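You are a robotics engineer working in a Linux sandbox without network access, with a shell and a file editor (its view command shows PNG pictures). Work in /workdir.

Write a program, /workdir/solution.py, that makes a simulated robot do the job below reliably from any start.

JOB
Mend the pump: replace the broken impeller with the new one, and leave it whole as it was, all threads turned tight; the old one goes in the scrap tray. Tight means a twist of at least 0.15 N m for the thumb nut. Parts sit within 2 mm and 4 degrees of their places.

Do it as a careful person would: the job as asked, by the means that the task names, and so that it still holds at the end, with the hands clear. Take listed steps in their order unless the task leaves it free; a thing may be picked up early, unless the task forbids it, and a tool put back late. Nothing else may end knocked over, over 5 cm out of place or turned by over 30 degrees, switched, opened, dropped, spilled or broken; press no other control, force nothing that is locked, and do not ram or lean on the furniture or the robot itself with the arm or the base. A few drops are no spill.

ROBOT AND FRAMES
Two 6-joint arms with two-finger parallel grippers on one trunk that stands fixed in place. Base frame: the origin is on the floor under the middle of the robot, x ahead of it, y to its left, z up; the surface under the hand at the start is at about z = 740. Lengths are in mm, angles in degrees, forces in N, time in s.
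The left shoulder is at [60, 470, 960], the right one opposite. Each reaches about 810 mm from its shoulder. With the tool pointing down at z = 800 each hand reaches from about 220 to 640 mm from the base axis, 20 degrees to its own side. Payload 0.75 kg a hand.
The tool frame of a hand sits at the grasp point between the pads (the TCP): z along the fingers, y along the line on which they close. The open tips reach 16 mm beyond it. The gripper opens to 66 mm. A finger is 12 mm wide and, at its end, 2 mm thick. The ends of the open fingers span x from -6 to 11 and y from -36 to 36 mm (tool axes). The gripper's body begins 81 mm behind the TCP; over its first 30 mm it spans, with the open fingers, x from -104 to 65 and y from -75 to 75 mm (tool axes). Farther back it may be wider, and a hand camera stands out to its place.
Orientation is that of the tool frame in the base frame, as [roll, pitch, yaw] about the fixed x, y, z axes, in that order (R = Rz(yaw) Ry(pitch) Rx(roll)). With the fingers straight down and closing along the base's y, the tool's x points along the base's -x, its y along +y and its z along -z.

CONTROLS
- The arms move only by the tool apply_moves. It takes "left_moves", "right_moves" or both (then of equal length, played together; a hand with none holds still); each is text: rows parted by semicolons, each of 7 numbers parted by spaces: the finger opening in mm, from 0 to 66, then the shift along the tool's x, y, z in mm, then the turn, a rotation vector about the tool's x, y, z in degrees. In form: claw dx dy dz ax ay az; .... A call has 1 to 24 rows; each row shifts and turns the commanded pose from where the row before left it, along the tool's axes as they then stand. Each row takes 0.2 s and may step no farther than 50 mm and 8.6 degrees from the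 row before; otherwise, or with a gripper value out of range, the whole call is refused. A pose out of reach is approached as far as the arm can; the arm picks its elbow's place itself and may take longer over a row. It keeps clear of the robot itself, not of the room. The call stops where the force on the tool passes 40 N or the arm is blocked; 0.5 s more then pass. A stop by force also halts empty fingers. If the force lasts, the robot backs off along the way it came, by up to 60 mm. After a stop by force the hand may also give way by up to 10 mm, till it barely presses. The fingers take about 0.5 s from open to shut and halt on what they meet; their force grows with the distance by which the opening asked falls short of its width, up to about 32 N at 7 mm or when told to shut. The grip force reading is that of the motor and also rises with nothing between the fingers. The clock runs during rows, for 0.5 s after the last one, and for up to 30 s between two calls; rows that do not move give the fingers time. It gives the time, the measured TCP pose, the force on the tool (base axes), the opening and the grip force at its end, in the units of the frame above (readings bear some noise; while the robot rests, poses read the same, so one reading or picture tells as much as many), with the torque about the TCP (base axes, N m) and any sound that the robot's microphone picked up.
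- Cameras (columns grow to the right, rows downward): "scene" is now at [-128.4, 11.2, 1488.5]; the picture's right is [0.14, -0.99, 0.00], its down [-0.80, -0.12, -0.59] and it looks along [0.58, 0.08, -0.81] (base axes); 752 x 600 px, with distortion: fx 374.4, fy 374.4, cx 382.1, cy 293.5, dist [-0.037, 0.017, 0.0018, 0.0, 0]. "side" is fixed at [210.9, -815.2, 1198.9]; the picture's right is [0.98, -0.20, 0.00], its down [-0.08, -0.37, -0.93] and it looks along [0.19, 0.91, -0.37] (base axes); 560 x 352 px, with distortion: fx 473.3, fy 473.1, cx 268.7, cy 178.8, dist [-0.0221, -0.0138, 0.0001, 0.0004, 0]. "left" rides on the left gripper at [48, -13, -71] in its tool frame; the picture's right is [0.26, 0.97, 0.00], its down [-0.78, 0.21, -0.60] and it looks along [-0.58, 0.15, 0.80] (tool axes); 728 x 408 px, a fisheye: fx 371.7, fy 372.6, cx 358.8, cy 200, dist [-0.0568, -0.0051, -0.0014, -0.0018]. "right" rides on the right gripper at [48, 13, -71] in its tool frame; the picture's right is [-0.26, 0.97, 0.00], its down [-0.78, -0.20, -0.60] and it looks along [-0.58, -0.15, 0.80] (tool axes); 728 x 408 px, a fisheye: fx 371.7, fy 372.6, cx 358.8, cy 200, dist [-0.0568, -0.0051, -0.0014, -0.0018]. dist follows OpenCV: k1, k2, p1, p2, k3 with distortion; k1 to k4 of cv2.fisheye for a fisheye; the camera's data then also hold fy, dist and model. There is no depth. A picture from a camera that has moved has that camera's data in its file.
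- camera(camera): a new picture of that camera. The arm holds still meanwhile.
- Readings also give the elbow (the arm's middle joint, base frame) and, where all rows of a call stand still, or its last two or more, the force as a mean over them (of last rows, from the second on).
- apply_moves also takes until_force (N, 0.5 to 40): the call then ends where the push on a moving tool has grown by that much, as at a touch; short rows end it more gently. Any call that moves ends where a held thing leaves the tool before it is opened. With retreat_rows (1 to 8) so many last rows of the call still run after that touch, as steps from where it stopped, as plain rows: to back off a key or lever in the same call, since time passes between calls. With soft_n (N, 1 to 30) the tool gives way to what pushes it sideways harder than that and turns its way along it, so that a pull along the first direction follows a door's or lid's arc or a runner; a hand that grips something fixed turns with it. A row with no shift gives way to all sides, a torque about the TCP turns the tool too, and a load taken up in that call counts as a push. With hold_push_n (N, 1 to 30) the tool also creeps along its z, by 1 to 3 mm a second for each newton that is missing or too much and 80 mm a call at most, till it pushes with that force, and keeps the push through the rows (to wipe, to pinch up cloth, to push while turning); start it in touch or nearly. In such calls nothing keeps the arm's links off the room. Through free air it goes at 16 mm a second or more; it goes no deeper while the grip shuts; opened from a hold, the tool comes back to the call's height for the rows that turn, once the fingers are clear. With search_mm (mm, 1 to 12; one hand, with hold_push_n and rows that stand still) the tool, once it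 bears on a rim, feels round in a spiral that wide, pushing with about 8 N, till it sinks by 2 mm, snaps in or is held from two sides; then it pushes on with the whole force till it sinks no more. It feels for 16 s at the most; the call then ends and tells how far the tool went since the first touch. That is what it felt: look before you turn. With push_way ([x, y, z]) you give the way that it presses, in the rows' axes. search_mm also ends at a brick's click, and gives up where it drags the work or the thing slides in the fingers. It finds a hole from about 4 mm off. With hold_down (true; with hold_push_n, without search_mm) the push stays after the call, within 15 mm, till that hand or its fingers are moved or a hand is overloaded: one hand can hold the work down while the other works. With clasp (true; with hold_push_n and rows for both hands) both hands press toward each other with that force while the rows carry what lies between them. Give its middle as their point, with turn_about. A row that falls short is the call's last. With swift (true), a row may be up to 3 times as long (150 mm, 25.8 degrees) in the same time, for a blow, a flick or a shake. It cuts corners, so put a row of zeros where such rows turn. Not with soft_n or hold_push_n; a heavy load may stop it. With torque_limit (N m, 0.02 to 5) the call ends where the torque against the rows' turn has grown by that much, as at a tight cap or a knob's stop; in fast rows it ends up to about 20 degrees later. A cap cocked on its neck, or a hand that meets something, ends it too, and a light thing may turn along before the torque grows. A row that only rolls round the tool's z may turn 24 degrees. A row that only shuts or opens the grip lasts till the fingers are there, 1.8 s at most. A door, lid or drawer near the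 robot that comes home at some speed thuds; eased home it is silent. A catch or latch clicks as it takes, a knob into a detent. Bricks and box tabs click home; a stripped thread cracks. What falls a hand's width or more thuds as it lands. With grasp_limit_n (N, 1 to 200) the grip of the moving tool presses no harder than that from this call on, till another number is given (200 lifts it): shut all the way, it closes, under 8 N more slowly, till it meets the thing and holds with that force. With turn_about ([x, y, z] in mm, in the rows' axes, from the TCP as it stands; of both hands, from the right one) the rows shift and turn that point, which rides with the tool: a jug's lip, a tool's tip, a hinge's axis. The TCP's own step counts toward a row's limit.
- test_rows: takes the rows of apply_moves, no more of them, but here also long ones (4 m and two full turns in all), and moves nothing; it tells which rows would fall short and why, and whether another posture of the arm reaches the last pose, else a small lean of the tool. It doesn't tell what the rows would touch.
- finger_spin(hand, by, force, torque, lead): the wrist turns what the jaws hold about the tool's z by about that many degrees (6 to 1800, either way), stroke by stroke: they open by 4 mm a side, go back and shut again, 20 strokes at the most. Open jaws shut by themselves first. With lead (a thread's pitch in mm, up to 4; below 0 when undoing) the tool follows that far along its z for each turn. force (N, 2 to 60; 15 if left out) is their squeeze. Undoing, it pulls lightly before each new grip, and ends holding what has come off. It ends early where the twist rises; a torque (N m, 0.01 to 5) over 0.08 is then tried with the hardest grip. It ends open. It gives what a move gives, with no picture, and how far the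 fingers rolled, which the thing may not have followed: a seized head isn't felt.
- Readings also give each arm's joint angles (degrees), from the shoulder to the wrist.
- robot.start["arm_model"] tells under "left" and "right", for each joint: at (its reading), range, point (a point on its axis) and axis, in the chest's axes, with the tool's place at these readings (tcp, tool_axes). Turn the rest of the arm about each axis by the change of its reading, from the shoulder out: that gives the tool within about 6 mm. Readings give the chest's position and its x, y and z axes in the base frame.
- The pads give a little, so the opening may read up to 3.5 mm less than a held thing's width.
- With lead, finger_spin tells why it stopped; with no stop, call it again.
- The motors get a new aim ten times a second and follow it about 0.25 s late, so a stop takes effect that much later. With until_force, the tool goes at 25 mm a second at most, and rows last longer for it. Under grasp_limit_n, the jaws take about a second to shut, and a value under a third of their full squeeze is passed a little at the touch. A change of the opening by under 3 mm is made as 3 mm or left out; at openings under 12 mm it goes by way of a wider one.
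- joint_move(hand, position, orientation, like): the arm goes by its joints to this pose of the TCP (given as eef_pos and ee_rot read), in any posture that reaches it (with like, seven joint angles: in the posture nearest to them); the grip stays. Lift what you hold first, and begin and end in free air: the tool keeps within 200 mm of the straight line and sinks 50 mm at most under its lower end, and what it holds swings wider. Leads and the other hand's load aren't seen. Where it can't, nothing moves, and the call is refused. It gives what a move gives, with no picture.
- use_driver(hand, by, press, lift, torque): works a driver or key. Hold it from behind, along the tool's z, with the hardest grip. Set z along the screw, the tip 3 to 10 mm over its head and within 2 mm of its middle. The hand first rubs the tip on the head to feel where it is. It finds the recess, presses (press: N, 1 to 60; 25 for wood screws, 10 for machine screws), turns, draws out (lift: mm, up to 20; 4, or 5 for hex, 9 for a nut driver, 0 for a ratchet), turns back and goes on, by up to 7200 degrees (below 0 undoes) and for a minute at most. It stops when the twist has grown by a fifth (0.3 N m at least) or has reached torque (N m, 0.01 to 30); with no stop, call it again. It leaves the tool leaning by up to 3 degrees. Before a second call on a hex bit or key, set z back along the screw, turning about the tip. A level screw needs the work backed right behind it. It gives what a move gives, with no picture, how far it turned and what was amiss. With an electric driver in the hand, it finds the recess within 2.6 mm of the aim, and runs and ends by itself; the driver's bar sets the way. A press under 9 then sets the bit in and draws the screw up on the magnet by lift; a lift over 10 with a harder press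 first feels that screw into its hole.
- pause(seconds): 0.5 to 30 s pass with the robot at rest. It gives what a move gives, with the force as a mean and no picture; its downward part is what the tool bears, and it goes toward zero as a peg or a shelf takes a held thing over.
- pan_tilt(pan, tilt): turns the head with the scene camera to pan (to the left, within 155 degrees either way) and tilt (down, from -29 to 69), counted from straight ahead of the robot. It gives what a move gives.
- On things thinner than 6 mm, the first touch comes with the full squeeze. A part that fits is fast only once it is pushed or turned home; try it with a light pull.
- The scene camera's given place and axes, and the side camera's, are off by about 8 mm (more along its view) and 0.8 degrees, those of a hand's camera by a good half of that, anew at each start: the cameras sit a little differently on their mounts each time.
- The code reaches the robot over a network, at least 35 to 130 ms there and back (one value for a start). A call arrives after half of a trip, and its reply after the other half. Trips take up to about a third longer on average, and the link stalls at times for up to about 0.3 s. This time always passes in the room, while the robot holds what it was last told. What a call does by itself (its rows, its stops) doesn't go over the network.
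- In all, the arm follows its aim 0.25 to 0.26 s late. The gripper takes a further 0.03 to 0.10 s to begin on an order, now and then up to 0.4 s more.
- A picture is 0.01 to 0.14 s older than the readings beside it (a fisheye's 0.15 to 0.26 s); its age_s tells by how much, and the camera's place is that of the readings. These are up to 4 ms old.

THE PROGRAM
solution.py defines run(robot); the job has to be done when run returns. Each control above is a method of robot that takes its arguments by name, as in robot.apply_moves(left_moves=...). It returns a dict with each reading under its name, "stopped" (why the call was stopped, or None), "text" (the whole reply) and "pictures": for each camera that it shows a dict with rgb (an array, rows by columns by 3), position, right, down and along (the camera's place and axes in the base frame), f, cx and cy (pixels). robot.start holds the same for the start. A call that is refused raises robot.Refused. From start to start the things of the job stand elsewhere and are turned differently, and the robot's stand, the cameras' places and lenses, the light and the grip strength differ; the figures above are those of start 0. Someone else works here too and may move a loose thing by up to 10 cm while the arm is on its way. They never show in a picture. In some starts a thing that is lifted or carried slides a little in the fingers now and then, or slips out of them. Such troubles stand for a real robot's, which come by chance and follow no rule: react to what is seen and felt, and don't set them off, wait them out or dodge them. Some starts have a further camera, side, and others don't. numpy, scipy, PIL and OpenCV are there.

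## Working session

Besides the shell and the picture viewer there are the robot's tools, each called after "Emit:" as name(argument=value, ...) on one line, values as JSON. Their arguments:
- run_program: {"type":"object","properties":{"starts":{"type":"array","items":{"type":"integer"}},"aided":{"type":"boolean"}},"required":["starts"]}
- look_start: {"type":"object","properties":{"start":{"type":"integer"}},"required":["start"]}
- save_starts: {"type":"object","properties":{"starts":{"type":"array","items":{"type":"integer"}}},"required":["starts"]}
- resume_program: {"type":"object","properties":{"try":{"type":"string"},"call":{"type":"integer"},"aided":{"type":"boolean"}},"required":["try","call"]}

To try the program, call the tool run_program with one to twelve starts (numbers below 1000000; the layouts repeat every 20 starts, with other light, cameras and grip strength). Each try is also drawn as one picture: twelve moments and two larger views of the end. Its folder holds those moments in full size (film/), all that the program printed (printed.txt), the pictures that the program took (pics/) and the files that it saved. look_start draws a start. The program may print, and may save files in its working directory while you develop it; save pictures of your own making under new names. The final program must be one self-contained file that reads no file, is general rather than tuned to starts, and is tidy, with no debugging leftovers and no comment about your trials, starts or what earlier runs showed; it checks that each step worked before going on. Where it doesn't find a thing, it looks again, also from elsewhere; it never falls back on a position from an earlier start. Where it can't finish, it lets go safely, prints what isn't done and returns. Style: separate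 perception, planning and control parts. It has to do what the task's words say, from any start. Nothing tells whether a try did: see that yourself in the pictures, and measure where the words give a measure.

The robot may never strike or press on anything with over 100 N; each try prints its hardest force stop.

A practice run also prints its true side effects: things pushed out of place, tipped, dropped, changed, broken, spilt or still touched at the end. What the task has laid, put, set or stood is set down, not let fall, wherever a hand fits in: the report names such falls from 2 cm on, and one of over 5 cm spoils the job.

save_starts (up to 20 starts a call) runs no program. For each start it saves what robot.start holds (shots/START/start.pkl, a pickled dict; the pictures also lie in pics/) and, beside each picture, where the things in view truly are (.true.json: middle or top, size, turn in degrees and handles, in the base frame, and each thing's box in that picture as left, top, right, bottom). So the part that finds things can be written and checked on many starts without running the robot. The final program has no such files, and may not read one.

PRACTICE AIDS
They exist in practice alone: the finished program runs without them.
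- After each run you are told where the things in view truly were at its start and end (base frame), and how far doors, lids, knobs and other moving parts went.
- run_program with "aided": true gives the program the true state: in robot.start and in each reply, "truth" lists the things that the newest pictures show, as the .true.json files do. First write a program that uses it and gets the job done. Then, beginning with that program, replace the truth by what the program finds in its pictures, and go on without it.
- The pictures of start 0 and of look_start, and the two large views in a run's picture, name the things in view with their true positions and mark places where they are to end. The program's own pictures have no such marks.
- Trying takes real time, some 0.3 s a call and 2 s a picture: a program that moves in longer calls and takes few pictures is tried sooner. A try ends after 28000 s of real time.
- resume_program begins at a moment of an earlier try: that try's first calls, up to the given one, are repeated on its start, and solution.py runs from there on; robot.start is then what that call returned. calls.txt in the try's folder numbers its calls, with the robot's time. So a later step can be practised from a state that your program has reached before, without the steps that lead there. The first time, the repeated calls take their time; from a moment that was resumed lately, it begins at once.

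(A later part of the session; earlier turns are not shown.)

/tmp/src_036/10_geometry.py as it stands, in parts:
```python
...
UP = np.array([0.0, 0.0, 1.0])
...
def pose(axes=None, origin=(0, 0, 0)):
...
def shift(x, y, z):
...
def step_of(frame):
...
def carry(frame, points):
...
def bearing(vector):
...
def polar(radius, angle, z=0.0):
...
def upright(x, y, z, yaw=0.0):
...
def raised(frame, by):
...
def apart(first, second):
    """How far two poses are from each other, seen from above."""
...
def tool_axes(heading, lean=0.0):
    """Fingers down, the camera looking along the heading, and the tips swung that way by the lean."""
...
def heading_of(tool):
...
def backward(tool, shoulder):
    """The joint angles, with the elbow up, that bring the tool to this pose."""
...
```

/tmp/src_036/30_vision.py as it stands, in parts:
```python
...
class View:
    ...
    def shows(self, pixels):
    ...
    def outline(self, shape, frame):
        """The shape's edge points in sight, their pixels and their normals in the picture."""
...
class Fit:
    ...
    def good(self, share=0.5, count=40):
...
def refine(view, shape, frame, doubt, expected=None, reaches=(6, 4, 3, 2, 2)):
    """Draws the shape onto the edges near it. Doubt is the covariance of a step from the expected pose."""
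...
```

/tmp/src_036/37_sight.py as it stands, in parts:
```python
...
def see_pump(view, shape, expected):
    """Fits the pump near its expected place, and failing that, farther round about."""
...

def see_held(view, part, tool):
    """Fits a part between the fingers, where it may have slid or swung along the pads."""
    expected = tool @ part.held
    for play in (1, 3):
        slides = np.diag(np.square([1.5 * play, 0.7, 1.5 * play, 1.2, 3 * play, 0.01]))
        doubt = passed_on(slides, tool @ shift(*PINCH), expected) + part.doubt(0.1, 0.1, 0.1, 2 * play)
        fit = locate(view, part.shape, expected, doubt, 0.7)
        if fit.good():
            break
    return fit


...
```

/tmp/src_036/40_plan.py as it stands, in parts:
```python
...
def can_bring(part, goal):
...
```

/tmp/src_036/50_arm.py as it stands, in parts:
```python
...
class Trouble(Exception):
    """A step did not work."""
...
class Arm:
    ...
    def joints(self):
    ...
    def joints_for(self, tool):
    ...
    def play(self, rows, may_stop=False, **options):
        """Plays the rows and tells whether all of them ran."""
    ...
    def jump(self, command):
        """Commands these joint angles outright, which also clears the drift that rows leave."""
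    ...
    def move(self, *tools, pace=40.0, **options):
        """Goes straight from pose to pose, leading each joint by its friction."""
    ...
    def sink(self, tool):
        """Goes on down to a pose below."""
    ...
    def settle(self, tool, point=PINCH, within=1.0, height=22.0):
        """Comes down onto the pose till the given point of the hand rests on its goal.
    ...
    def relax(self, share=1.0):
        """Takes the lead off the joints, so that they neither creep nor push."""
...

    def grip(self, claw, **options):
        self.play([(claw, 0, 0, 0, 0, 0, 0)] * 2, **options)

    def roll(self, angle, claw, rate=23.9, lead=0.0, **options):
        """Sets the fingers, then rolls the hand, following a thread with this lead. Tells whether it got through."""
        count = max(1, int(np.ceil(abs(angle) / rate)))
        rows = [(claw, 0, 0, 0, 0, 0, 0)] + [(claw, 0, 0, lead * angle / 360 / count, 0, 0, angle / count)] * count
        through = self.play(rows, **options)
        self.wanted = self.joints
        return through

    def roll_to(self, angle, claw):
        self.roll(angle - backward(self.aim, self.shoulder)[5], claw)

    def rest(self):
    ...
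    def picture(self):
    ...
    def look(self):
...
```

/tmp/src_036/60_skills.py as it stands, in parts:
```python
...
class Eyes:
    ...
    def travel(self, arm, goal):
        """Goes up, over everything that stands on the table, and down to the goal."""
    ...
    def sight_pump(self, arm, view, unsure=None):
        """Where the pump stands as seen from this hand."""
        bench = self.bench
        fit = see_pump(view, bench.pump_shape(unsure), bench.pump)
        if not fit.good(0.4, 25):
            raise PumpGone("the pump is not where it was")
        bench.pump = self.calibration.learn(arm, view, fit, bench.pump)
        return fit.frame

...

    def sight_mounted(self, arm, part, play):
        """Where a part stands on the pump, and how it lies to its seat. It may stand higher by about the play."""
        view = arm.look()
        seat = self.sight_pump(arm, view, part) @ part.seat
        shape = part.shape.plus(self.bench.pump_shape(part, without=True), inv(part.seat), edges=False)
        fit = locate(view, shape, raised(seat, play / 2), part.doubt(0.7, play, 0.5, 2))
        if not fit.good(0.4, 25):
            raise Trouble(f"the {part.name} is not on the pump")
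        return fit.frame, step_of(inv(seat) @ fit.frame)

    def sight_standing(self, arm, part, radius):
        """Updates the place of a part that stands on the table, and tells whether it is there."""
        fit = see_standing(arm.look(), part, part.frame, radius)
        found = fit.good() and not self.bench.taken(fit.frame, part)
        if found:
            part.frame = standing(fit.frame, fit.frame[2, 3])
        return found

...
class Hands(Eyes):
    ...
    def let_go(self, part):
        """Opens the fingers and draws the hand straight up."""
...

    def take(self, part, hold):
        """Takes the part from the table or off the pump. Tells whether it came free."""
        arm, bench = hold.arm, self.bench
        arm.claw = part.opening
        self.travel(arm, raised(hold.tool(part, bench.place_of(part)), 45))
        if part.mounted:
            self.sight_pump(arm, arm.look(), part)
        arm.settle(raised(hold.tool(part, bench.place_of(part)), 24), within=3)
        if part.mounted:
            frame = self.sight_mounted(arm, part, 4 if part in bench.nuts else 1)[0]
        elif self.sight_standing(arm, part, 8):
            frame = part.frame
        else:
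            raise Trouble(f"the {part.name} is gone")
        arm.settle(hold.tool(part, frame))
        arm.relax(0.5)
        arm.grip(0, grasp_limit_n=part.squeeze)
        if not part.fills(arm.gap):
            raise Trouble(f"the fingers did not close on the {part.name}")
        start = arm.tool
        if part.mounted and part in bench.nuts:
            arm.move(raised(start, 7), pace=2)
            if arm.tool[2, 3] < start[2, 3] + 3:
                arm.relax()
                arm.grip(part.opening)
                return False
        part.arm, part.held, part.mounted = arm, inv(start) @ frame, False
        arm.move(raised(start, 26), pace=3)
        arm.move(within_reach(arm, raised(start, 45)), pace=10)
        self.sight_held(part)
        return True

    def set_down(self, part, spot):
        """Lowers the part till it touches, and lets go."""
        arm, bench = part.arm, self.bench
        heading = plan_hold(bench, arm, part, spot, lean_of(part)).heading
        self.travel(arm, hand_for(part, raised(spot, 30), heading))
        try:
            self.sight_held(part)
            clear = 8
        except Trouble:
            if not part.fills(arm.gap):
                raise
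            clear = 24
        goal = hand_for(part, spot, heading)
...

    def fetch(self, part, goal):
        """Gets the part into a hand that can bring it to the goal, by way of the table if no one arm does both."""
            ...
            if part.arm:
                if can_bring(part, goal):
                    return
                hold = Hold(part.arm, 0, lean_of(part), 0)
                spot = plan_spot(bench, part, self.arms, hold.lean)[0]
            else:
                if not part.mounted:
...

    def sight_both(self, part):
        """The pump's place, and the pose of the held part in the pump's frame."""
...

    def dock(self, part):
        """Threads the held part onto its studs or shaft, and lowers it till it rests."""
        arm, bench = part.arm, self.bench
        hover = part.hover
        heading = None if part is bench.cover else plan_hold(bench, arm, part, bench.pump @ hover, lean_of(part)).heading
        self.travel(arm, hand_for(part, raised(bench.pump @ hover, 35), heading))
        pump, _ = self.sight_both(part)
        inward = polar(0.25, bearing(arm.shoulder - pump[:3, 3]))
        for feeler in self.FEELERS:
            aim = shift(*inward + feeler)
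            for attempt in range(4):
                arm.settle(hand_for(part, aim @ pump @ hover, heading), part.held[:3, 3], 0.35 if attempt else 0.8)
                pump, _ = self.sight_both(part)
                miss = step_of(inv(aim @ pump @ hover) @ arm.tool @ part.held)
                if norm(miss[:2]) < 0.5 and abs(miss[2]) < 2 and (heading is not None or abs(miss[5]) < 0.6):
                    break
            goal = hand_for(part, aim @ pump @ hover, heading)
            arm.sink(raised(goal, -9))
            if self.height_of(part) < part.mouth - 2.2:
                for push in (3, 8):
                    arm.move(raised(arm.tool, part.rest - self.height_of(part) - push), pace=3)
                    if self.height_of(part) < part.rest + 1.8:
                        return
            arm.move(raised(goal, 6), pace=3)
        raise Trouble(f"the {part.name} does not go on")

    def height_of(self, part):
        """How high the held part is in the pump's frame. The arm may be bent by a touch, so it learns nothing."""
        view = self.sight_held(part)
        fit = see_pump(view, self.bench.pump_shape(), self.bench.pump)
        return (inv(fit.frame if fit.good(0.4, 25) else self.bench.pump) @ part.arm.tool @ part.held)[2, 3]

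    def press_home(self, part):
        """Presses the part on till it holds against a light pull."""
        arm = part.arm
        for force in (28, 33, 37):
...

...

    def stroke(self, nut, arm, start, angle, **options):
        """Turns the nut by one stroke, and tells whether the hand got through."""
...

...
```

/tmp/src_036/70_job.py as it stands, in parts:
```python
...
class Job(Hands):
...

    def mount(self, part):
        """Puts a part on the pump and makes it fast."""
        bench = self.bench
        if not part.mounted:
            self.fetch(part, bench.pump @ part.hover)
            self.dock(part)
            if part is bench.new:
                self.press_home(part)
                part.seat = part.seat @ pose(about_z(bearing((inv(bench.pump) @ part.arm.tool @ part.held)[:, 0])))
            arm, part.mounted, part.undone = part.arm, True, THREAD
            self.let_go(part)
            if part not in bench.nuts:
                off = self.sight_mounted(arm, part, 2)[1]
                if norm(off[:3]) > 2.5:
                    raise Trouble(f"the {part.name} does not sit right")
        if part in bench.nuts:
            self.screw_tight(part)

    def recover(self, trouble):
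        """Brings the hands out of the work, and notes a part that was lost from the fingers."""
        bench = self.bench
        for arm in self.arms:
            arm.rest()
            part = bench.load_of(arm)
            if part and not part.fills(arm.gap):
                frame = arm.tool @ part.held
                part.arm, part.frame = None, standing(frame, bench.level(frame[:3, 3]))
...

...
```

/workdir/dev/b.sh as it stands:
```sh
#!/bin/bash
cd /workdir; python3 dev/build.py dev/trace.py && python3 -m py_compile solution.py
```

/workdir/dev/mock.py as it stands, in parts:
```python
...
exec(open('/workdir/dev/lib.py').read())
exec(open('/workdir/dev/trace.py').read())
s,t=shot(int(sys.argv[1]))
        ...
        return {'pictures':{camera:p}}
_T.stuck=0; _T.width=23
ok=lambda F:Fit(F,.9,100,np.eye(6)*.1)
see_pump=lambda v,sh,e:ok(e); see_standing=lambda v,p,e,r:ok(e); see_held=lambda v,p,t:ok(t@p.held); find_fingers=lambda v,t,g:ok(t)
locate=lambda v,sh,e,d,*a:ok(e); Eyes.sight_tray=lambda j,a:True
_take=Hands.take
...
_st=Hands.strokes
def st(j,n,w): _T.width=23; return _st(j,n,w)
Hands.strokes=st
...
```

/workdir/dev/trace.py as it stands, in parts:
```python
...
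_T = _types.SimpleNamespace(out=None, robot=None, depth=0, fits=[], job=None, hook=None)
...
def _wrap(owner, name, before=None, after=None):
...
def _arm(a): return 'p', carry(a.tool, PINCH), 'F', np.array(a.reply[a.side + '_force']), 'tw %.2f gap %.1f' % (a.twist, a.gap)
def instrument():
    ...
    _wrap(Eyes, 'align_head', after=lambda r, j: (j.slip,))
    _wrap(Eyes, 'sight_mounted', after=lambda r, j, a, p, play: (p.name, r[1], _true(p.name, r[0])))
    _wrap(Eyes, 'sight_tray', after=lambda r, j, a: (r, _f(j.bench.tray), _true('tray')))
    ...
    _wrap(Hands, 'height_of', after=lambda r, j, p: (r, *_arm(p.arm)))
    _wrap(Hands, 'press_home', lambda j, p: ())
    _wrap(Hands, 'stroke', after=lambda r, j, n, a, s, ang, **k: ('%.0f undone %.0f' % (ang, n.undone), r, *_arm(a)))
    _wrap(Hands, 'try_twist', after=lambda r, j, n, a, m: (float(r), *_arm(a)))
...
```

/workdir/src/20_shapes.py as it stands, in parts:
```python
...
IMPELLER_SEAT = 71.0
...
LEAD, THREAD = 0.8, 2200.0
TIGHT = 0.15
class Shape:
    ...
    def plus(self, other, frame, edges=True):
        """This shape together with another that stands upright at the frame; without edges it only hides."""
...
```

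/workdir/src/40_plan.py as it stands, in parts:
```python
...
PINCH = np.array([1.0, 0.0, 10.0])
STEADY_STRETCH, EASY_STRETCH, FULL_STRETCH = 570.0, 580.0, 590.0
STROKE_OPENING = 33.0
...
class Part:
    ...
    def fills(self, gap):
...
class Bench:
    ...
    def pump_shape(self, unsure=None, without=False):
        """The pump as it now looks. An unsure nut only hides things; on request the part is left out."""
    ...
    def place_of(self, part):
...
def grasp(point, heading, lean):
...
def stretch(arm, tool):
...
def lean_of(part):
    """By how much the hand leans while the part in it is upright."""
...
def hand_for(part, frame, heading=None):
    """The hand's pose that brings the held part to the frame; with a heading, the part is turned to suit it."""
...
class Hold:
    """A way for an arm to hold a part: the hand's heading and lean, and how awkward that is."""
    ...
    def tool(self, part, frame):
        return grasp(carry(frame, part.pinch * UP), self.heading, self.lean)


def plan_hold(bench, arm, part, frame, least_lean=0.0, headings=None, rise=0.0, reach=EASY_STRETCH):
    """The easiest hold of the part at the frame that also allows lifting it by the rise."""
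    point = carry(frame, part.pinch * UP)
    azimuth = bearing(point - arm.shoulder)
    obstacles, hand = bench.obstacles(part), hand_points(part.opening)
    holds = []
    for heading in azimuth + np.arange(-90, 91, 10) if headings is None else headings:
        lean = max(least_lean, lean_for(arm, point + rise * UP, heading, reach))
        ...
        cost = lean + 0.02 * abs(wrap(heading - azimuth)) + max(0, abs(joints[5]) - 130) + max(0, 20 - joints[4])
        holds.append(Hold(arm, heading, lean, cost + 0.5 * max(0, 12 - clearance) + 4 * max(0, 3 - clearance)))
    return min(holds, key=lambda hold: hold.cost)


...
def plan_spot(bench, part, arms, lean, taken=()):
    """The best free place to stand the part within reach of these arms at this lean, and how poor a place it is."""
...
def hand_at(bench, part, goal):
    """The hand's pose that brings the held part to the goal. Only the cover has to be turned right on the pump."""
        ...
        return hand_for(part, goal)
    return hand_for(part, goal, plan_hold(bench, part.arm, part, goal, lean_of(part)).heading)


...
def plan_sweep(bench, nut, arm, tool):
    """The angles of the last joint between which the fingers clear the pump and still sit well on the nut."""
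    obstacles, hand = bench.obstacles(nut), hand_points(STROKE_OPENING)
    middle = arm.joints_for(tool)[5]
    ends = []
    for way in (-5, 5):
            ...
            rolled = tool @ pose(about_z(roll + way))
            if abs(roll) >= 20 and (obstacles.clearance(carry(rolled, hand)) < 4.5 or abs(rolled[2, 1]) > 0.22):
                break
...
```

View /workdir/view/m.jpg

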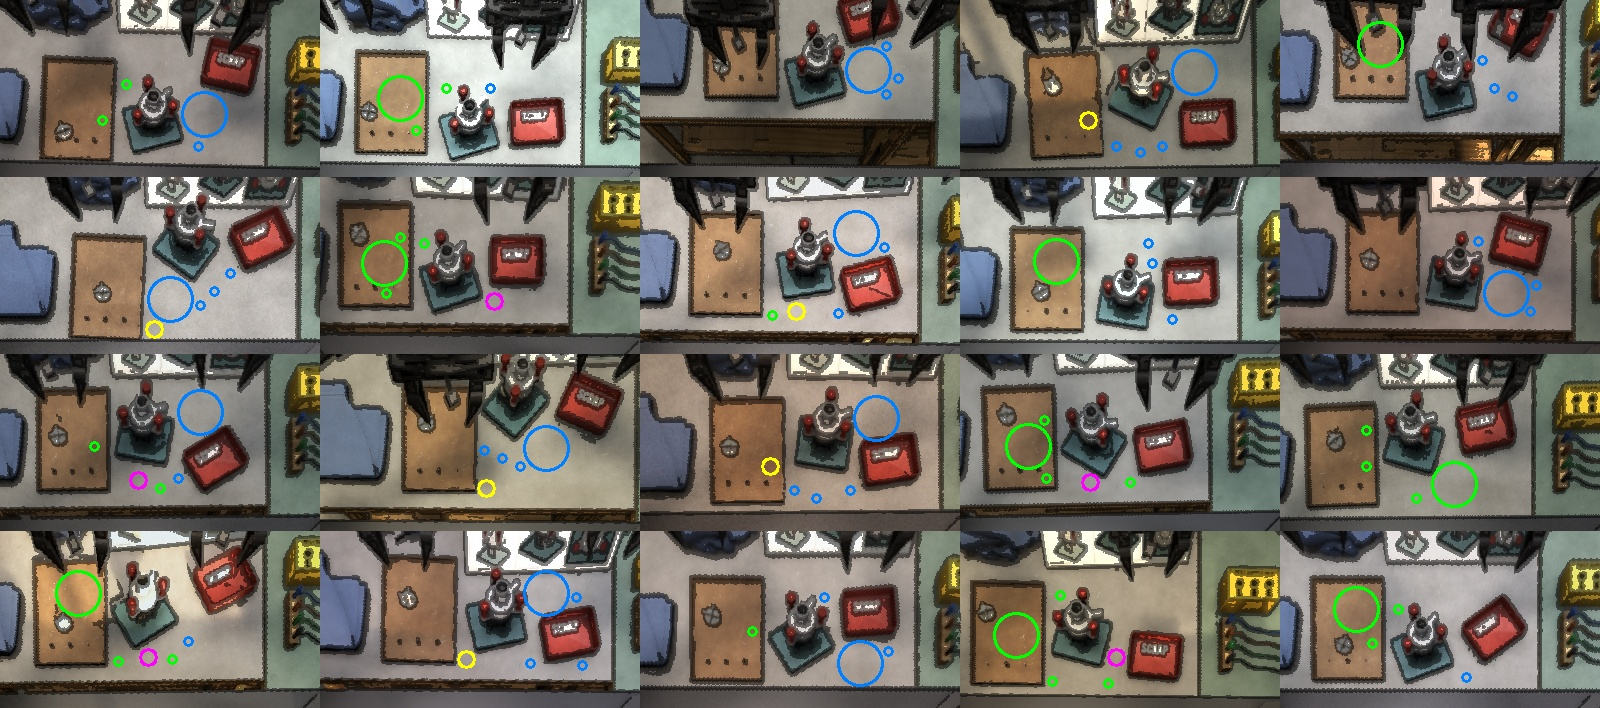

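```bash
cd /workdir && python3 - <<'E'
def sub(f,a,b,n=1):
    s=open(f).read(); assert s.count(a)>=1,(f,a); open(f,'w').write(s.replace(a,b) if n==0 else s.replace(a,b,n))
def cut(f,a,b,new):
    s=open(f).read(); i=s.index(a); j=s.index(b,i) if b else len(s); open(f,'w').write(s[:i]+new+s[j:])
P='src/40_plan.py'; S='src/60_skills.py'; J='src/70_job.py'; A='src/50_arm.py'
sub(P,'< 4.5 or abs','< 4 or abs')
sub(P,'''        return grasp(carry(frame, part.pinch * UP), self.heading, self.lean)
''','''        """The hand's pose on the part. A flat grip is made with the middle of the pads, a round one near the axis."""
        return grasp(carry(frame, part.pinch * UP), self.heading, self.lean) @ shift(-2 * bool(part.slants), 0, 0)
''')
sub(S,'''        """Where the pump stands as seen from this hand."""
        bench = self.bench
        fit = see_pump(view, bench.pump_shape(unsure), bench.pump)
''','''        """Where the pump stands as seen from this hand, if enough of it lies in the picture."""
        bench, shape = self.bench, self.bench.pump_shape(unsure)
        if view.shows(view.outline(shape, bench.pump)[1]).sum() < 32:
            return bench.pump
        fit = see_pump(view, shape, bench.pump)
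''')
cut(S,'    def sight_mounted(','    def sight_standing(','''    def sight_mounted(self, arm, part):
        """Where a part stands on the pump, and how it lies to its seat."""
        view = arm.look()
        seat = self.sight_pump(arm, view, part) @ part.seat
        shape = part.shape.plus(self.bench.pump_shape(part, without=True), inv(part.seat), edges=False)
        fit = see_seated(view, part, shape, seat)
        if not fit.good(0.4, 25):
            raise Trouble(f"the {part.name} is not on the pump")
        return fit.frame, step_of(inv(seat) @ fit.frame)

''')
sub('src/37_sight.py','def see_held(','''def see_seated(view, part, shape, seat):
    """Fits a part on its studs or shaft, where it may stand somewhat higher or lower than expected."""
    doubt = part.doubt(0.7, 1.5, 0.5, 2)
    fits = [refine(view, shape, raised(seat, part.rise + by), doubt) for by in (0, -1.5, 1.5, 3)]
    if max(fit.share for fit in fits) < 0.55:
        fits.append(locate(view, shape, raised(seat, 3), part.doubt(1.5, 4, 1, 4)))
    return max(fits, key=lambda fit: fit.share)


def see_held(''')
sub(S,'''    def take(self, part, hold):
        """Takes the part from the table or off the pump. Tells whether it came free."""
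        arm, bench = hold.arm, self.bench
        arm.claw = part.opening
        self.travel(arm, raised(hold.tool(part, bench.place_of(part)), 45))
        if part.mounted:
            self.sight_pump(arm, arm.look(), part)
        arm.settle(raised(hold.tool(part, bench.place_of(part)), 24), within=3)
        if part.mounted:
            frame = self.sight_mounted(arm, part, 4 if part in bench.nuts else 1)[0]
''','''    def reach_over(self, part, hold):
        """Brings the open hand over the part, with a look at the pump if the part is on it."""
        hold.arm.claw = part.opening
        self.travel(hold.arm, raised(hold.tool(part, self.bench.place_of(part)), 45))
        if part.mounted:
            self.sight_pump(hold.arm, hold.arm.look(), part)

    def take(self, part, hold):
        """Takes the part from the table or off the pump. Tells whether it came free."""
        arm, bench = hold.arm, self.bench
        self.reach_over(part, hold)
        arm.settle(raised(hold.tool(part, bench.place_of(part)), 24), within=3)
        if part.mounted:
            frame = self.sight_mounted(arm, part)[0]
''')
sub(S,'''            arm.move(raised(start, 7), pace=2)
            if arm.tool[2, 3] < start[2, 3] + 3:''','''            arm.move(raised(start, 12), pace=2)
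            if arm.tool[2, 3] < start[2, 3] + 4:''')
sub(S,'''        part.arm, part.held, part.mounted = arm, inv(start) @ frame, False
''','''        part.arm, part.held, part.mounted, part.undone = arm, inv(start) @ frame, False, 0.0
''')
sub(S,'''                if can_bring(part, goal):
                    return
                hold = Hold(part.arm, 0, lean_of(part), 0)
                spot = plan_spot(bench, part, self.arms, hold.lean)[0]
''','''                reaches = stretch(part.arm, hand_at(bench, part, goal)) < FULL_STRETCH
                if reaches and not part.slid:
                    return
                spot = plan_spot(bench, part, [part.arm] if reaches else self.arms, lean_of(part))[0]
''')
cut(S,'    def dock(','    def height_of(','''    def dock(self, part):
        """Threads the held part onto its studs or shaft, and lowers it till it rests."""
        arm, bench = part.arm, self.bench
        above = hand_at(bench, part, raised(bench.pump @ part.hover, 35))
        heading = None if part is bench.cover else heading_of(above)
        self.travel(arm, above)
        pump, _ = self.sight_both(part)
        inward = polar(0.25, bearing(arm.shoulder - pump[:3, 3]))
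        for feeler in self.FEELERS:
            aim = shift(*inward + feeler)
            for attempt in range(4):
                if part.slid:
                    raise Trouble(f"the {part.name} has slid in the fingers")
                arm.settle(hand_for(part, aim @ pump @ part.hover, heading), part.held[:3, 3], 0.4 if attempt else 0.8)
                pump, _ = self.sight_both(part)
                miss = step_of(inv(aim @ pump @ part.hover) @ arm.tool @ part.held)
                if norm(miss[:2]) < 0.55 and abs(miss[2]) < 2 and (heading is not None or abs(miss[5]) < 0.6):
                    break
            goal = hand_for(part, aim @ pump @ part.hover, heading)
            if self.lower(part, goal):
                return
            arm.move(raised(goal, 6), pace=3)
        raise Trouble(f"the {part.name} does not go on")

    def lower(self, part, goal):
        """Lowers the held part from the hover step by step, and tells whether it followed down to its rest."""
        top = part.hover[2, 3]
        for level in [*np.arange(top - 9, part.rest, -9), part.rest - 2.5, part.rest - 7]:
            part.arm.sink(raised(goal, level - top))
            height = self.height_of(part)
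            if height < part.rest + 1.5 or height > min(part.mouth - 2, level + 7):
                break
        return height < part.rest + 3

''')
cut(S,'    def press_home(','    def stroke(','''    def handiest(self, part, reach=EASY_STRETCH):
        """The easiest hold on a part on the pump; the arm that is already there has some preference."""
        holds = [plan_hold(self.bench, arm, part, self.bench.place_of(part), reach=reach) for arm in self.arms]
        return min(holds, key=lambda hold: hold.cost + 2 * (apart(hold.arm.tool, hold.arm.home) < 60))

    def press_home(self, part):
        """Presses on the hub with the shut fingertips till the impeller snaps onto its seat."""
        hold = self.handiest(part)
        arm = hold.arm
        self.reach_over(part, hold)
        tip = np.array([min(7, 3 + hold.lean / 2), 0, 16])
        frame = self.sight_mounted(arm, part)[0]
        for force in (31, 35, 38):
            tool = pose(tool_axes(hold.heading, hold.lean), carry(frame, (part.height + 3) * UP)) @ shift(*-tip)
            arm.grip(0)
            arm.settle(tool, tip, within=1.2)
            snapped = "snap" in arm.press(force)
            arm.move(raised(tool, 20), pace=8)
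            arm.grip(part.opening)
            frame, off = self.sight_mounted(arm, part)
            if off[2] < (1.5 if snapped else 0.6):
                return
        raise Trouble(f"the {part.name} does not snap on")

    def strokes(self, nut):
        """Readies the open hand for one stroke after another, and gives the arm and the range of its roll."""
        bench, hold = self.bench, self.handiest(nut, STEADY_STRETCH)
        arm = hold.arm
        self.reach_over(nut, hold)
        arm.claw = STROKE_OPENING
        for _ in range(40):
            arm.settle(raised(hold.tool(nut, bench.place_of(nut)), 26), within=3)
            tool = hold.tool(nut, raised(self.sight_mounted(arm, nut)[0], max(-0.5, 1.2 - 0.1 * hold.lean)))
            arm.settle(tool, within=0.7)
            arm.relax(0.5)
            low, high = plan_sweep(bench, nut, arm, tool)
            middle, rise = arm.joints[5], nut.rise
            while True:
                yield arm, low, middle, high
                drift = carry(arm.tool, PINCH) - carry(tool, PINCH) - UP * (nut.rise - rise)
                if norm(drift[:2]) > 2.5 or abs(drift[2]) > 2.5 or not nut.fills(arm.gap):
                    break
            arm.roll_to(middle, STROKE_OPENING)
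        raise Trouble("the hand does not stay on the thumb nut")

''')
cut(S,'    def stroke(',None,'''    def stroke(self, nut, arm, start, angle, squeeze, rate=23.9):
        """Takes the nut with the hand rolled to the start, and turns it by the angle."""
        arm.roll_to(start, STROKE_OPENING)
        before = arm.joints[5]
        arm.roll(angle, 0, rate, LEAD * (0 < nut.undone < THREAD), grasp_limit_n=squeeze)
        if nut.fills(arm.gap):
            nut.undone -= arm.joints[5] - before

    def leave_nut(self, arm, middle):
        arm.roll_to(middle, STROKE_OPENING)
        arm.move(raised(arm.tool, 25), pace=8)

    def unscrew(self, nut, angle):
        """Undoes the nut till it has been turned back by this angle in all."""
        for arm, low, middle, high in self.strokes(nut):
            self.stroke(nut, arm, high, low - high, 32 if nut.undone < 100 else 22)
            if nut.undone >= angle:
                return self.leave_nut(arm, middle)

    def screw_tight(self, nut):
        """Runs the nut down, and turns it on till three firm turns in a row meet a twist that counts as tight."""
        firm = 0
        for arm, low, middle, high in self.strokes(nut):
            if nut.undone <= 0:
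                firm = firm + 1 if self.try_twist(nut, arm, middle) > TIGHT + 0.05 * (nut.undone > -400) else 0
            if firm == 0:
                self.stroke(nut, arm, low, high - low, 20)
            if firm == 3 or nut.undone < -2500:
                break
        self.leave_nut(arm, middle)
        nut.undone = 0.0
        height = self.sight_mounted(arm, nut)[1][2]
        if firm < 3 or height > 1.5:
            nut.undone = max(0, height) * 360 / LEAD
            raise Trouble("the thumb nut is not down tight")

    def try_twist(self, nut, arm, middle):
        """Turns the nut on slowly with a firm grip, and gives the twist beyond the wrist's own friction."""
        arm.roll_to(middle - 24, STROKE_OPENING)
        arm.roll(12, STROKE_OPENING, rate=4)
        friction = arm.twist
        arm.roll(24, 0, rate=4, grasp_limit_n=32)
        nut.undone -= 24
        return abs(arm.twist - friction) * nut.fills(arm.gap)
''')
sub(A,'''    def grip(self, claw, **options):''','''    def press(self, force):
        """Presses straight down with this force and comes back. Gives what was heard."""
        command, down = backward(self.aim, self.shoulder), -2 * self.aim[2, :3]
        self.play([(self.claw, *down, 0, 0, 0)] * 24, may_stop=True, until_force=force)
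        heard = self.reply.get("heard") or ""
        self.jump(command)
        return heard

    def grip(self, claw, **options):''')
cut(A,'    def roll(','    def roll_to(','''    def roll(self, angle, claw, rate=23.9, lead=0.0, **options):
        """Sets the fingers, then rolls the hand, following a thread with this lead."""
        count = max(1, int(np.ceil(abs(angle) / rate)))
        rows = [(claw, 0, 0, 0, 0, 0, 0)] + [(claw, 0, 0, lead * angle / 360 / count, 0, 0, angle / count)] * count
        self.play(rows, **options)
        self.wanted = self.joints

''')
cut(J,'    def mount(','    def recover(','''    def mount(self, part):
        """Puts a part on the pump and makes it fast."""
        bench = self.bench
        if part is bench.cover and part.mounted and not self.sits_right(part):
            self.take(part, self.handiest(part))
        if not part.mounted:
            self.fetch(part, bench.pump @ part.hover)
            self.dock(part)
            if part is bench.new:
                part.seat = upright(0, 0, IMPELLER_SEAT, bearing((inv(bench.pump) @ part.arm.tool @ part.held)[:, 0]))
            part.mounted, part.undone = True, THREAD * (part in bench.nuts)
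            self.let_go(part)
        if part in bench.nuts:
            self.screw_tight(part)
        elif part is bench.new:
            self.press_home(part)
        elif not self.sits_right(part):
            raise Trouble(f"the {part.name} does not sit right")

    def sits_right(self, part):
        hold = self.handiest(part)
        self.reach_over(part, hold)
        off = self.sight_mounted(hold.arm, part)[1]
        return norm(off[:3]) < 1.8 and norm(off[3:]) < 3

''')
T='dev/trace.py'
sub(T,"lambda r, j, a, p, play: (p.name","lambda r, j, a, p: (p.name")
sub(T,"lambda r, j, n, a, s, ang, **k: ('%.0f undone %.0f' % (ang, n.undone), r, *_arm(a))","lambda r, j, n, a, s, ang, *k: ('%.0f undone %.0f' % (ang, n.undone), *_arm(a))")
sub(T,"    _wrap(Hands, 'press_home', lambda j, p: ())\n","    _wrap(Hands, 'press_home', lambda j, p: ()); _wrap(Arm, 'press', after=lambda r, a, f: (r, *_arm(a)))\n")
M='dev/mock.py'
sub(M,"locate=lambda","see_seated=lambda v,p,sh,e:ok(raised(e,p.rise)); locate=lambda")
sub(M,"def st(j,n,w): _T.width=23; return _st(j,n,w)","def st(j,n): _T.width=23; return _st(j,n)")
E
for n in 0 2; do python3 dev/mock.py $n | tail -14; done; grep -c . /tmp/mock.txt; grep "LIMIT\|plan_sweep\|\*\*\*" /tmp/mock.txt | cut -c1-120 | head -20
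```

```text
Done: find the things.
Done: take off thumb nut 1.
Done: take off thumb nut 2.
Done: take off thumb nut 3.
Done: take off the cover.
Done: put the broken impeller in the scrap tray.
Done: press the new impeller on.
Done: put the cover on.
Done: screw thumb nut 1 tight.
Done: screw thumb nut 2 tight.
Done: screw thumb nut 3 tight.
1234.400000000002 1139 136
Done: find the things.
Done: take off thumb nut 1.
Done: take off thumb nut 2.
Done: take off thumb nut 3.
Done: take off the cover.
Done: put the broken impeller in the scrap tray.
Mishap: the new impeller cannot be brought to its place.
Mishap: the new impeller cannot be brought to its place.
Mishap: the new impeller cannot be brought to its place.
Mishap: the new impeller cannot be brought to its place.
Mishap: the new impeller cannot be brought to its place.
Not done: press the new impeller on; put the cover on; screw thumb nut 1 tight; screw thumb nut 2 tight; screw thumb nut 3 tight.
1244.6000000000035 1275 150
559
  60   52   plan_sweep> [ 3.4 58.4]
  72   63   plan_sweep> [ 3.4 58.4]
  84   75   plan_sweep> [ 3.4 58.4]
  96   86   plan_sweep> [ 3.4 58.4]
 108   98   plan_sweep> [-1.6 58.4]
 120  110   plan_sweep> [-1.6 58.4]
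 132  121   plan_sweep> [-1.6 58.4]
 144  133   plan_sweep> [-1.6 58.4]
 156  145   plan_sweep> [-1.6 58.4]
 168  156   plan_sweep> [-1.6 58.4]
 180  168   plan_sweep> [-1.6 58.4]
 192  180   plan_sweep> [-6.6 63.4]
 204  192   plan_sweep> [-6.6 63.4]
 216  203   plan_sweep> [-6.6 63.4]
 228  215   plan_sweep> [-6.6 63.4]
 240  227   plan_sweep> [-6.6 68.4]
 252  239   plan_sweep> [-6.6 68.4]
 264  250   plan_sweep> [-6.6 68.4]
 276  262   plan_sweep> [-6.6 68.4]
 288  274   plan_sweep> [-6.6 68.4]
```

```bash
cd /workdir && sed -n 8,22p /tmp/mock.txt | cut -c1-150; grep -n "mount =====" /tmp/mock.txt | head -2; awk '/mount =====/{n++} n==1' /tmp/mock.txt | head -34 | cut -c1-160
```

```text
  21   17  calibrate right
  26   22   find_fingers> 0.90/100 [ 0.  0.  0. -0.  0.  0.]
  30   26   see_pump> 0.90/100 d [ 0.  0.  0.  0.  0. -0.] (460.8 -72.2 740.0 y-74.7 t0.0) 
  34   29   see_pump> 0.90/100 d [ 0.  0.  0.  0.  0. -0.] (460.8 -72.2 740.0 y-74.7 t0.0) 
  38   33   see_pump> 0.90/100 d [0. 0. 0. 0. 0. 0.] (460.8 -72.2 740.0 y-74.7 t0.0) 
  38   33  calibrate> [ 0.  -1.   1.5  0.  -1.5 -0. ] (460.8 -72.2 740.0 y-74.7 t0.0)
  42   36  align_head> [ 0. -0.  0.]
  42   36  remove ===== thumb nut
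  44   37   survey> pump (460.8 -72.2 740.0 y-74.7 t0.0) board (565.7 144.1 740.0 y-89.7 t0.0)  tray (540.0 -260.0 740.0 y-90.0 t0.0) 
  48   41   see_pump> 0.90/100 d [ 0.  0.  0.  0.  0. -0.] (460.8 -72.2 740.0 y-74.7 t0.0) 
  54   47   settle> n2 [ 0. -0.  0.] reach 575
  56   48   see_pump> 0.90/100 d [ 0.  0.  0.  0.  0. -0.] (460.8 -72.2 740.0 y-74.7 t0.0) 
  56   48   sight_mounted> thumb nut [ 0. -0.  0. -0.  0. -0.] 
  59   51   settle> n1 [-0. -0. -0.] reach 571
  60   52   plan_sweep> [ 3.4 58.4]
408: 887  902  mount ===== new impeller
439: 970  979  mount ===== new impeller
 887  902  mount ===== new impeller
 887  902   search new impeller
 895  909    see_standing> 0.90/100 d [0. 0. 0. 0. 0. 0.] (504.7 207.9 746.0 y-28.5 t0.0) 
 895  909   take new impeller left h241 l28 c29.8
 902  918    settle> n2 [-0.  0. -0.] reach 522
 904  918    see_standing> 0.90/100 d [0. 0. 0. 0. 0. 0.] (504.7 207.9 746.0 y-28.5 t0.0) 
 907  922    settle> n1 [ 0.  0. -0.] reach 522
 909  923    grip> p [506.4 206.3 760.8] F [-0.2 -0.3  1.1] tw 0.40 gap 45.0
 913  927    see_held> 0.90/100 d [-0.  0.  0. -0. -0.  0.] (512.9 206.9 807.0 y-28.7 t2.0) 
 913  927   take> True p [514.  205.5 821.8] F [-0.2 -0.3  1.1] tw 0.40 gap 45.0
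 913  927   set_down new impeller (516.0 138.0 746.0 y0.0 t0.0)
 918  933    see_held> 0.90/100 d [ 0.  0.  0. -0.  0. -0.] (517.1 139.6 776.0 y53.9 t0.3) 
 925  940    let_go p [522.6 138.  738.5] F [-0.2 -0.3  1.1] tw 0.40 gap 45.0
 927  942     grip> p [527.9 136.4 747.5] F [-0.2 -0.3  1.1] tw 0.10 gap 58.0
 930  944    see_standing> 0.90/100 d [0. 0. 0. 0. 0. 0.] (521.1 136.5 746.0 y53.8 t0.0) 
 935  948   see_standing> 0.90/100 d [0. 0. 0. 0. 0. 0.] (521.1 136.5 746.0 y53.8 t0.0) 
 935  948   take new impeller left h324 l28 c28.0
 939  952    settle> n1 [-0.  0. -0.] reach 473
 941  953    see_standing> 0.90/100 d [0. 0. 0. 0. 0. 0.] (521.1 136.5 746.0 y53.8 t0.0) 
 944  956    settle> n1 [-0.  0. -0.] reach 473
 946  958    grip> p [525.  134.8 761.4] F [-0.2 -0.3  1.1] tw 0.40 gap 45.0
 950  962    see_held> 0.90/100 d [ 0.  0.  0. -0. -0.  0.] (529.2 133.1 809.4 y53.6 t1.9) 
 950  962   take> True p [532.7 131.5 824.9] F [-0.2 -0.3  1.1] tw 0.40 gap 45.0
 950  962   set_down new impeller (516.0 138.0 746.0 y0.0 t0.0)
 953  963    see_held> 0.90/100 d [-0. -0.  0. -0. -0. -0.] (517.8 140.5 776.0 y43.8 t0.3) 
 960  970    let_go p [524.5 134.3 739.1] F [-0.2 -0.3  1.1] tw 0.40 gap 45.0
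 962  972     grip> p [529.7 132.7 748.1] F [-0.2 -0.3  1.1] tw 0.10 gap 58.0
 965  974    see_standing> 0.90/100 d [-0. -0.  0.  0.  0.  0.] (521.1 136.7 746.0 y43.7 t0.0) 
 965  974  recover ***** the new impeller cannot be brought to its place
 967  975   grip> p [538.8 129.8 791.4] F [-0.2 -0.3  1.1] tw 0.10 gap 66.0
 970  979   grip> p [ 329.5 -398.4 1015.8] F [ 0.2  0.  -0.1] tw 0.10 gap 40.0
```

```bash
cd /workdir && python3 - <<'E'
def sub(f,a,b,n=1):
    s=open(f).read(); assert s.count(a)>=1,(f,a); open(f,'w').write(s.replace(a,b) if n==0 else s.replace(a,b,n))
P='src/40_plan.py'; S='src/60_skills.py'
sub(P,'''    return hand_for(part, goal, plan_hold(bench, part.arm, part, goal, lean_of(part)).heading)
''','''    holds = possible_holds(bench, part.arm, part, goal, lean_of(part))
    return hand_for(part, goal, min(holds, key=lambda hold: hold.cost + 4 * hold.lean).heading)
''')
sub(P,'''def plan_hold(bench, arm, part, frame, least_lean=0.0, headings=None, rise=0.0, reach=EASY_STRETCH):
    """The easiest hold of the part at the frame that also allows lifting it by the rise."""
''','''def possible_holds(bench, arm, part, frame, least_lean=0.0, headings=None, rise=0.0, reach=EASY_STRETCH):
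    """For each heading, the hold of the part at the frame that also allows lifting it by the rise."""
''')
sub(P,'''    holds = []
    for heading in azimuth''','''    for heading in azimuth''')
sub(P,'''        holds.append(Hold(arm, heading, lean, cost + 0.5 * max(0, 12 - clearance) + 4 * max(0, 3 - clearance)))
    return min(holds, key=lambda hold: hold.cost)
''','''        yield Hold(arm, heading, lean, cost + 0.5 * max(0, 12 - clearance) + 4 * max(0, 3 - clearance))


def plan_hold(*where, **how):
    return min(possible_holds(*where, **how), key=lambda hold: hold.cost)
''')
sub(S,'''        heading = plan_hold(bench, arm, part, spot, lean_of(part)).heading
''','''        heading = heading_of(hand_at(bench, part, spot))
''')
sub(S,'goal)) < FULL_STRETCH\n','goal)) < FULL_STRETCH + 4\n')
E
python3 dev/mock.py 2 | tail -7;  grep "LIMIT\|dock\|\*\*\*" /tmp/mock.txt | cut -c1-120 | head -20; sed -n 22,30p /tmp/mock.txt | cut -c1-150
```

```text
Mishap: the new impeller cannot be brought to its place.
Mishap: the new impeller cannot be brought to its place.
Mishap: the new impeller cannot be brought to its place.
Mishap: the new impeller cannot be brought to its place.
Mishap: the new impeller cannot be brought to its place.
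Not done: press the new impeller on; put the cover on; screw thumb nut 1 tight; screw thumb nut 2 tight; screw thumb nut 3 tight.
1244.6000000000035 1275 150
 965  974  recover ***** the new impeller cannot be brought to its place
1040 1039  recover ***** the new impeller cannot be brought to its place
1115 1104  recover ***** the new impeller cannot be brought to its place
1190 1170  recover ***** the new impeller cannot be brought to its place
1265 1235  recover ***** None
  60   52   plan_sweep> [ 3.4 58.4]
  62   54   stroke> -55 undone 55 p [511.4 -57.  849.2] F [ 0.2  0.  -0.1] tw 0.40 gap 23.0
  66   59   settle> n1 [-0.  0.  0.] reach 575
  68   59   see_pump> 0.90/100 d [ 0.  0.  0.  0.  0. -0.] (460.8 -72.2 740.0 y-74.7 t0.0) 
  68   59   sight_mounted> thumb nut [-0.  -0.   0.1 -0.   0.  -0. ] 
  71   63   settle> n1 [-0. -0.  0.] reach 571
  72   63   plan_sweep> [ 3.4 58.4]
  74   66   stroke> -55 undone 110 p [511.4 -57.  849.4] F [ 0.2  0.  -0.1] tw 0.40 gap 23.0
  78   70   settle> n1 [ 0. -0.  0.] reach 575
```

```bash
cd /workdir && sed -i 's/^_T.stuck=0; _T.width=23/_T.stuck=0; _T.width=23; Arm.FRICTION=Arm.FRICTION*0; Arm.TRIM=Arm.TRIM*0/' dev/mock.py && sed -i "s/^Hands.height_of=.*/Hands.height_of=lambda j,p: max(p.rest,(inv(j.bench.pump)@p.arm.tool@p.held)[2,3])/" dev/mock.py && for n in 2 11; do python3 dev/mock.py $n | tail -3;  grep "LIMIT\|dock\|\*\*\*\|plan_sweep" /tmp/mock.txt | cut -c1-120 | head -20; done
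```

```text
Done: screw thumb nut 2 tight.
Done: screw thumb nut 3 tight.
910.3999999999966 769 88
  44   40   plan_sweep> [ 3.4 58.4]
 181  196   plan_sweep> [-110.   20.]
 270  311   plan_sweep> [-140.   65.]
 433  497   dock new impeller lean 28
 486  550   dock cover lean 13
 525  582   dock thumb nut lean 12
 552  605   plan_sweep> [-11.7  73.3]
 637  715   dock thumb nut lean 1
 664  738   plan_sweep> [-160.  160.]
 711  820   dock thumb nut lean 0
 738  843   plan_sweep> [-160.  160.]
Done: screw thumb nut 2 tight.
Done: screw thumb nut 3 tight.
931.0999999999934 803 93
  48   43   plan_sweep> [-43.4  11.6]
 185  199   plan_sweep> [-45.1 159.9]
 262  306   plan_sweep> [-161.2  123.8]
 455  518   dock new impeller lean 5
 504  562   dock cover lean 7
 543  593   dock thumb nut lean 20
 570  616   plan_sweep> [-48.3  16.7]
 671  737   dock thumb nut lean 0
 698  759   plan_sweep> [-160.1  159.9]
 745  841   dock thumb nut lean 4
 772  863   plan_sweep> [-161.2  158.8]
```

```bash
cd /workdir && python3 - <<'E'
def sub(f,a,b,n=1):
    s=open(f).read(); assert s.count(a)>=1,(f,a); open(f,'w').write(s.replace(a,b) if n==0 else s.replace(a,b,n))
sub('src/60_skills.py','plan_sweep(bench, nut, arm, tool)','plan_sweep(bench, nut, arm, raised(tool, -nut.rise))')
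E
python3 dev/mock.py 0 | tail -2;  grep "LIMIT\|\*\*\*\|plan_sweep" /tmp/mock.txt | cut -c1-120 | head; awk '/press_home/{n++} n==1' /tmp/mock.txt | head -14 | cut -c1-150; dev/b.sh
```

```text
Done: screw thumb nut 3 tight.
822.8999999999968 666 88
  44   39   plan_sweep> [-159.9  160.1]
 113  142   plan_sweep> [-115.   90.]
 190  248   plan_sweep> [-125.   80.]
 470  534   plan_sweep> [-159.9  160.1]
 544  637   plan_sweep> [-115.   90.]
 627  749   plan_sweep> [-125.   80.]
 367  443   press_home
 370  444    see_pump> 0.90/100 d [-0.  0.  0.  0.  0.  0.] (326.1 -4.6 740.0 y-75.3 t0.0) 
 372  445    see_pump> 0.90/100 d [0. 0. 0. 0. 0. 0.] (326.1 -4.6 740.0 y-75.3 t0.0) 
 372  445    sight_mounted> new impeller [ 0.  0.  0. -0.  0. -0.] 
 373  446    grip> p [327.   -6.4 866. ] F [-0.9 -0.6  0.7] tw 0.40 gap 45.0
 376  449    settle> n1 [ 0. -0. -0.] reach 555
 378  455    press>  p [327.   -6.4 842. ] F [-0.9 -0.6  0.7] tw 0.40 gap 45.0
 380  457    grip> p [327.   -6.4 842. ] F [-0.9 -0.6  0.7] tw 0.10 gap 58.0
 382  458    see_pump> 0.90/100 d [0. 0. 0. 0. 0. 0.] (326.1 -4.6 740.0 y-75.3 t0.0) 
 382  458    sight_mounted> new impeller [-0.  0.  0. -0. -0. -0.] 
 382  458  mount ===== cover
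 388  464   see_standing> 0.90/100 d [ 0.  0.  0.  0.  0. -0.] (366.0 -162.0 740.0 y-90.3 t0.0) 
 388  464   take cover right h45 l0 c0.0
 392  468    settle> n1 [ 0. -0.  0.] reach 439
```

```bash
cd /workdir && python3 - <<'E'
def sub(f,a,b,n=1):
    s=open(f).read(); assert s.count(a)>=1,(f,a); open(f,'w').write(s.replace(a,b) if n==0 else s.replace(a,b,n))
P='src/40_plan.py'
sub(P,'''    middle = arm.joints_for(tool)[5]
''','''    middle, margin = arm.joints_for(tool)[5], np.interp(stretch(arm, tool), (550, 570), (4, 5.5))
''')
sub(P,'< 4 or abs','< margin or abs')
E
python3 dev/mock.py 10 | tail -2;  grep "LIMIT\|\*\*\*\|plan_sweep" /tmp/mock.txt | cut -c1-120 | head; dev/b.sh
```

```text
Done: screw thumb nut 3 tight.
1026.3999999999953 914 93
  44   39   plan_sweep> [-61.4  -6.4]
 181  196   plan_sweep> [-25.  85.]
 276  315   plan_sweep> [-55.  50.]
 612  649   plan_sweep> [-61.4  -6.4]
 752  807   plan_sweep> [-25.  85.]
 855  936   plan_sweep> [-55.  50.]
```

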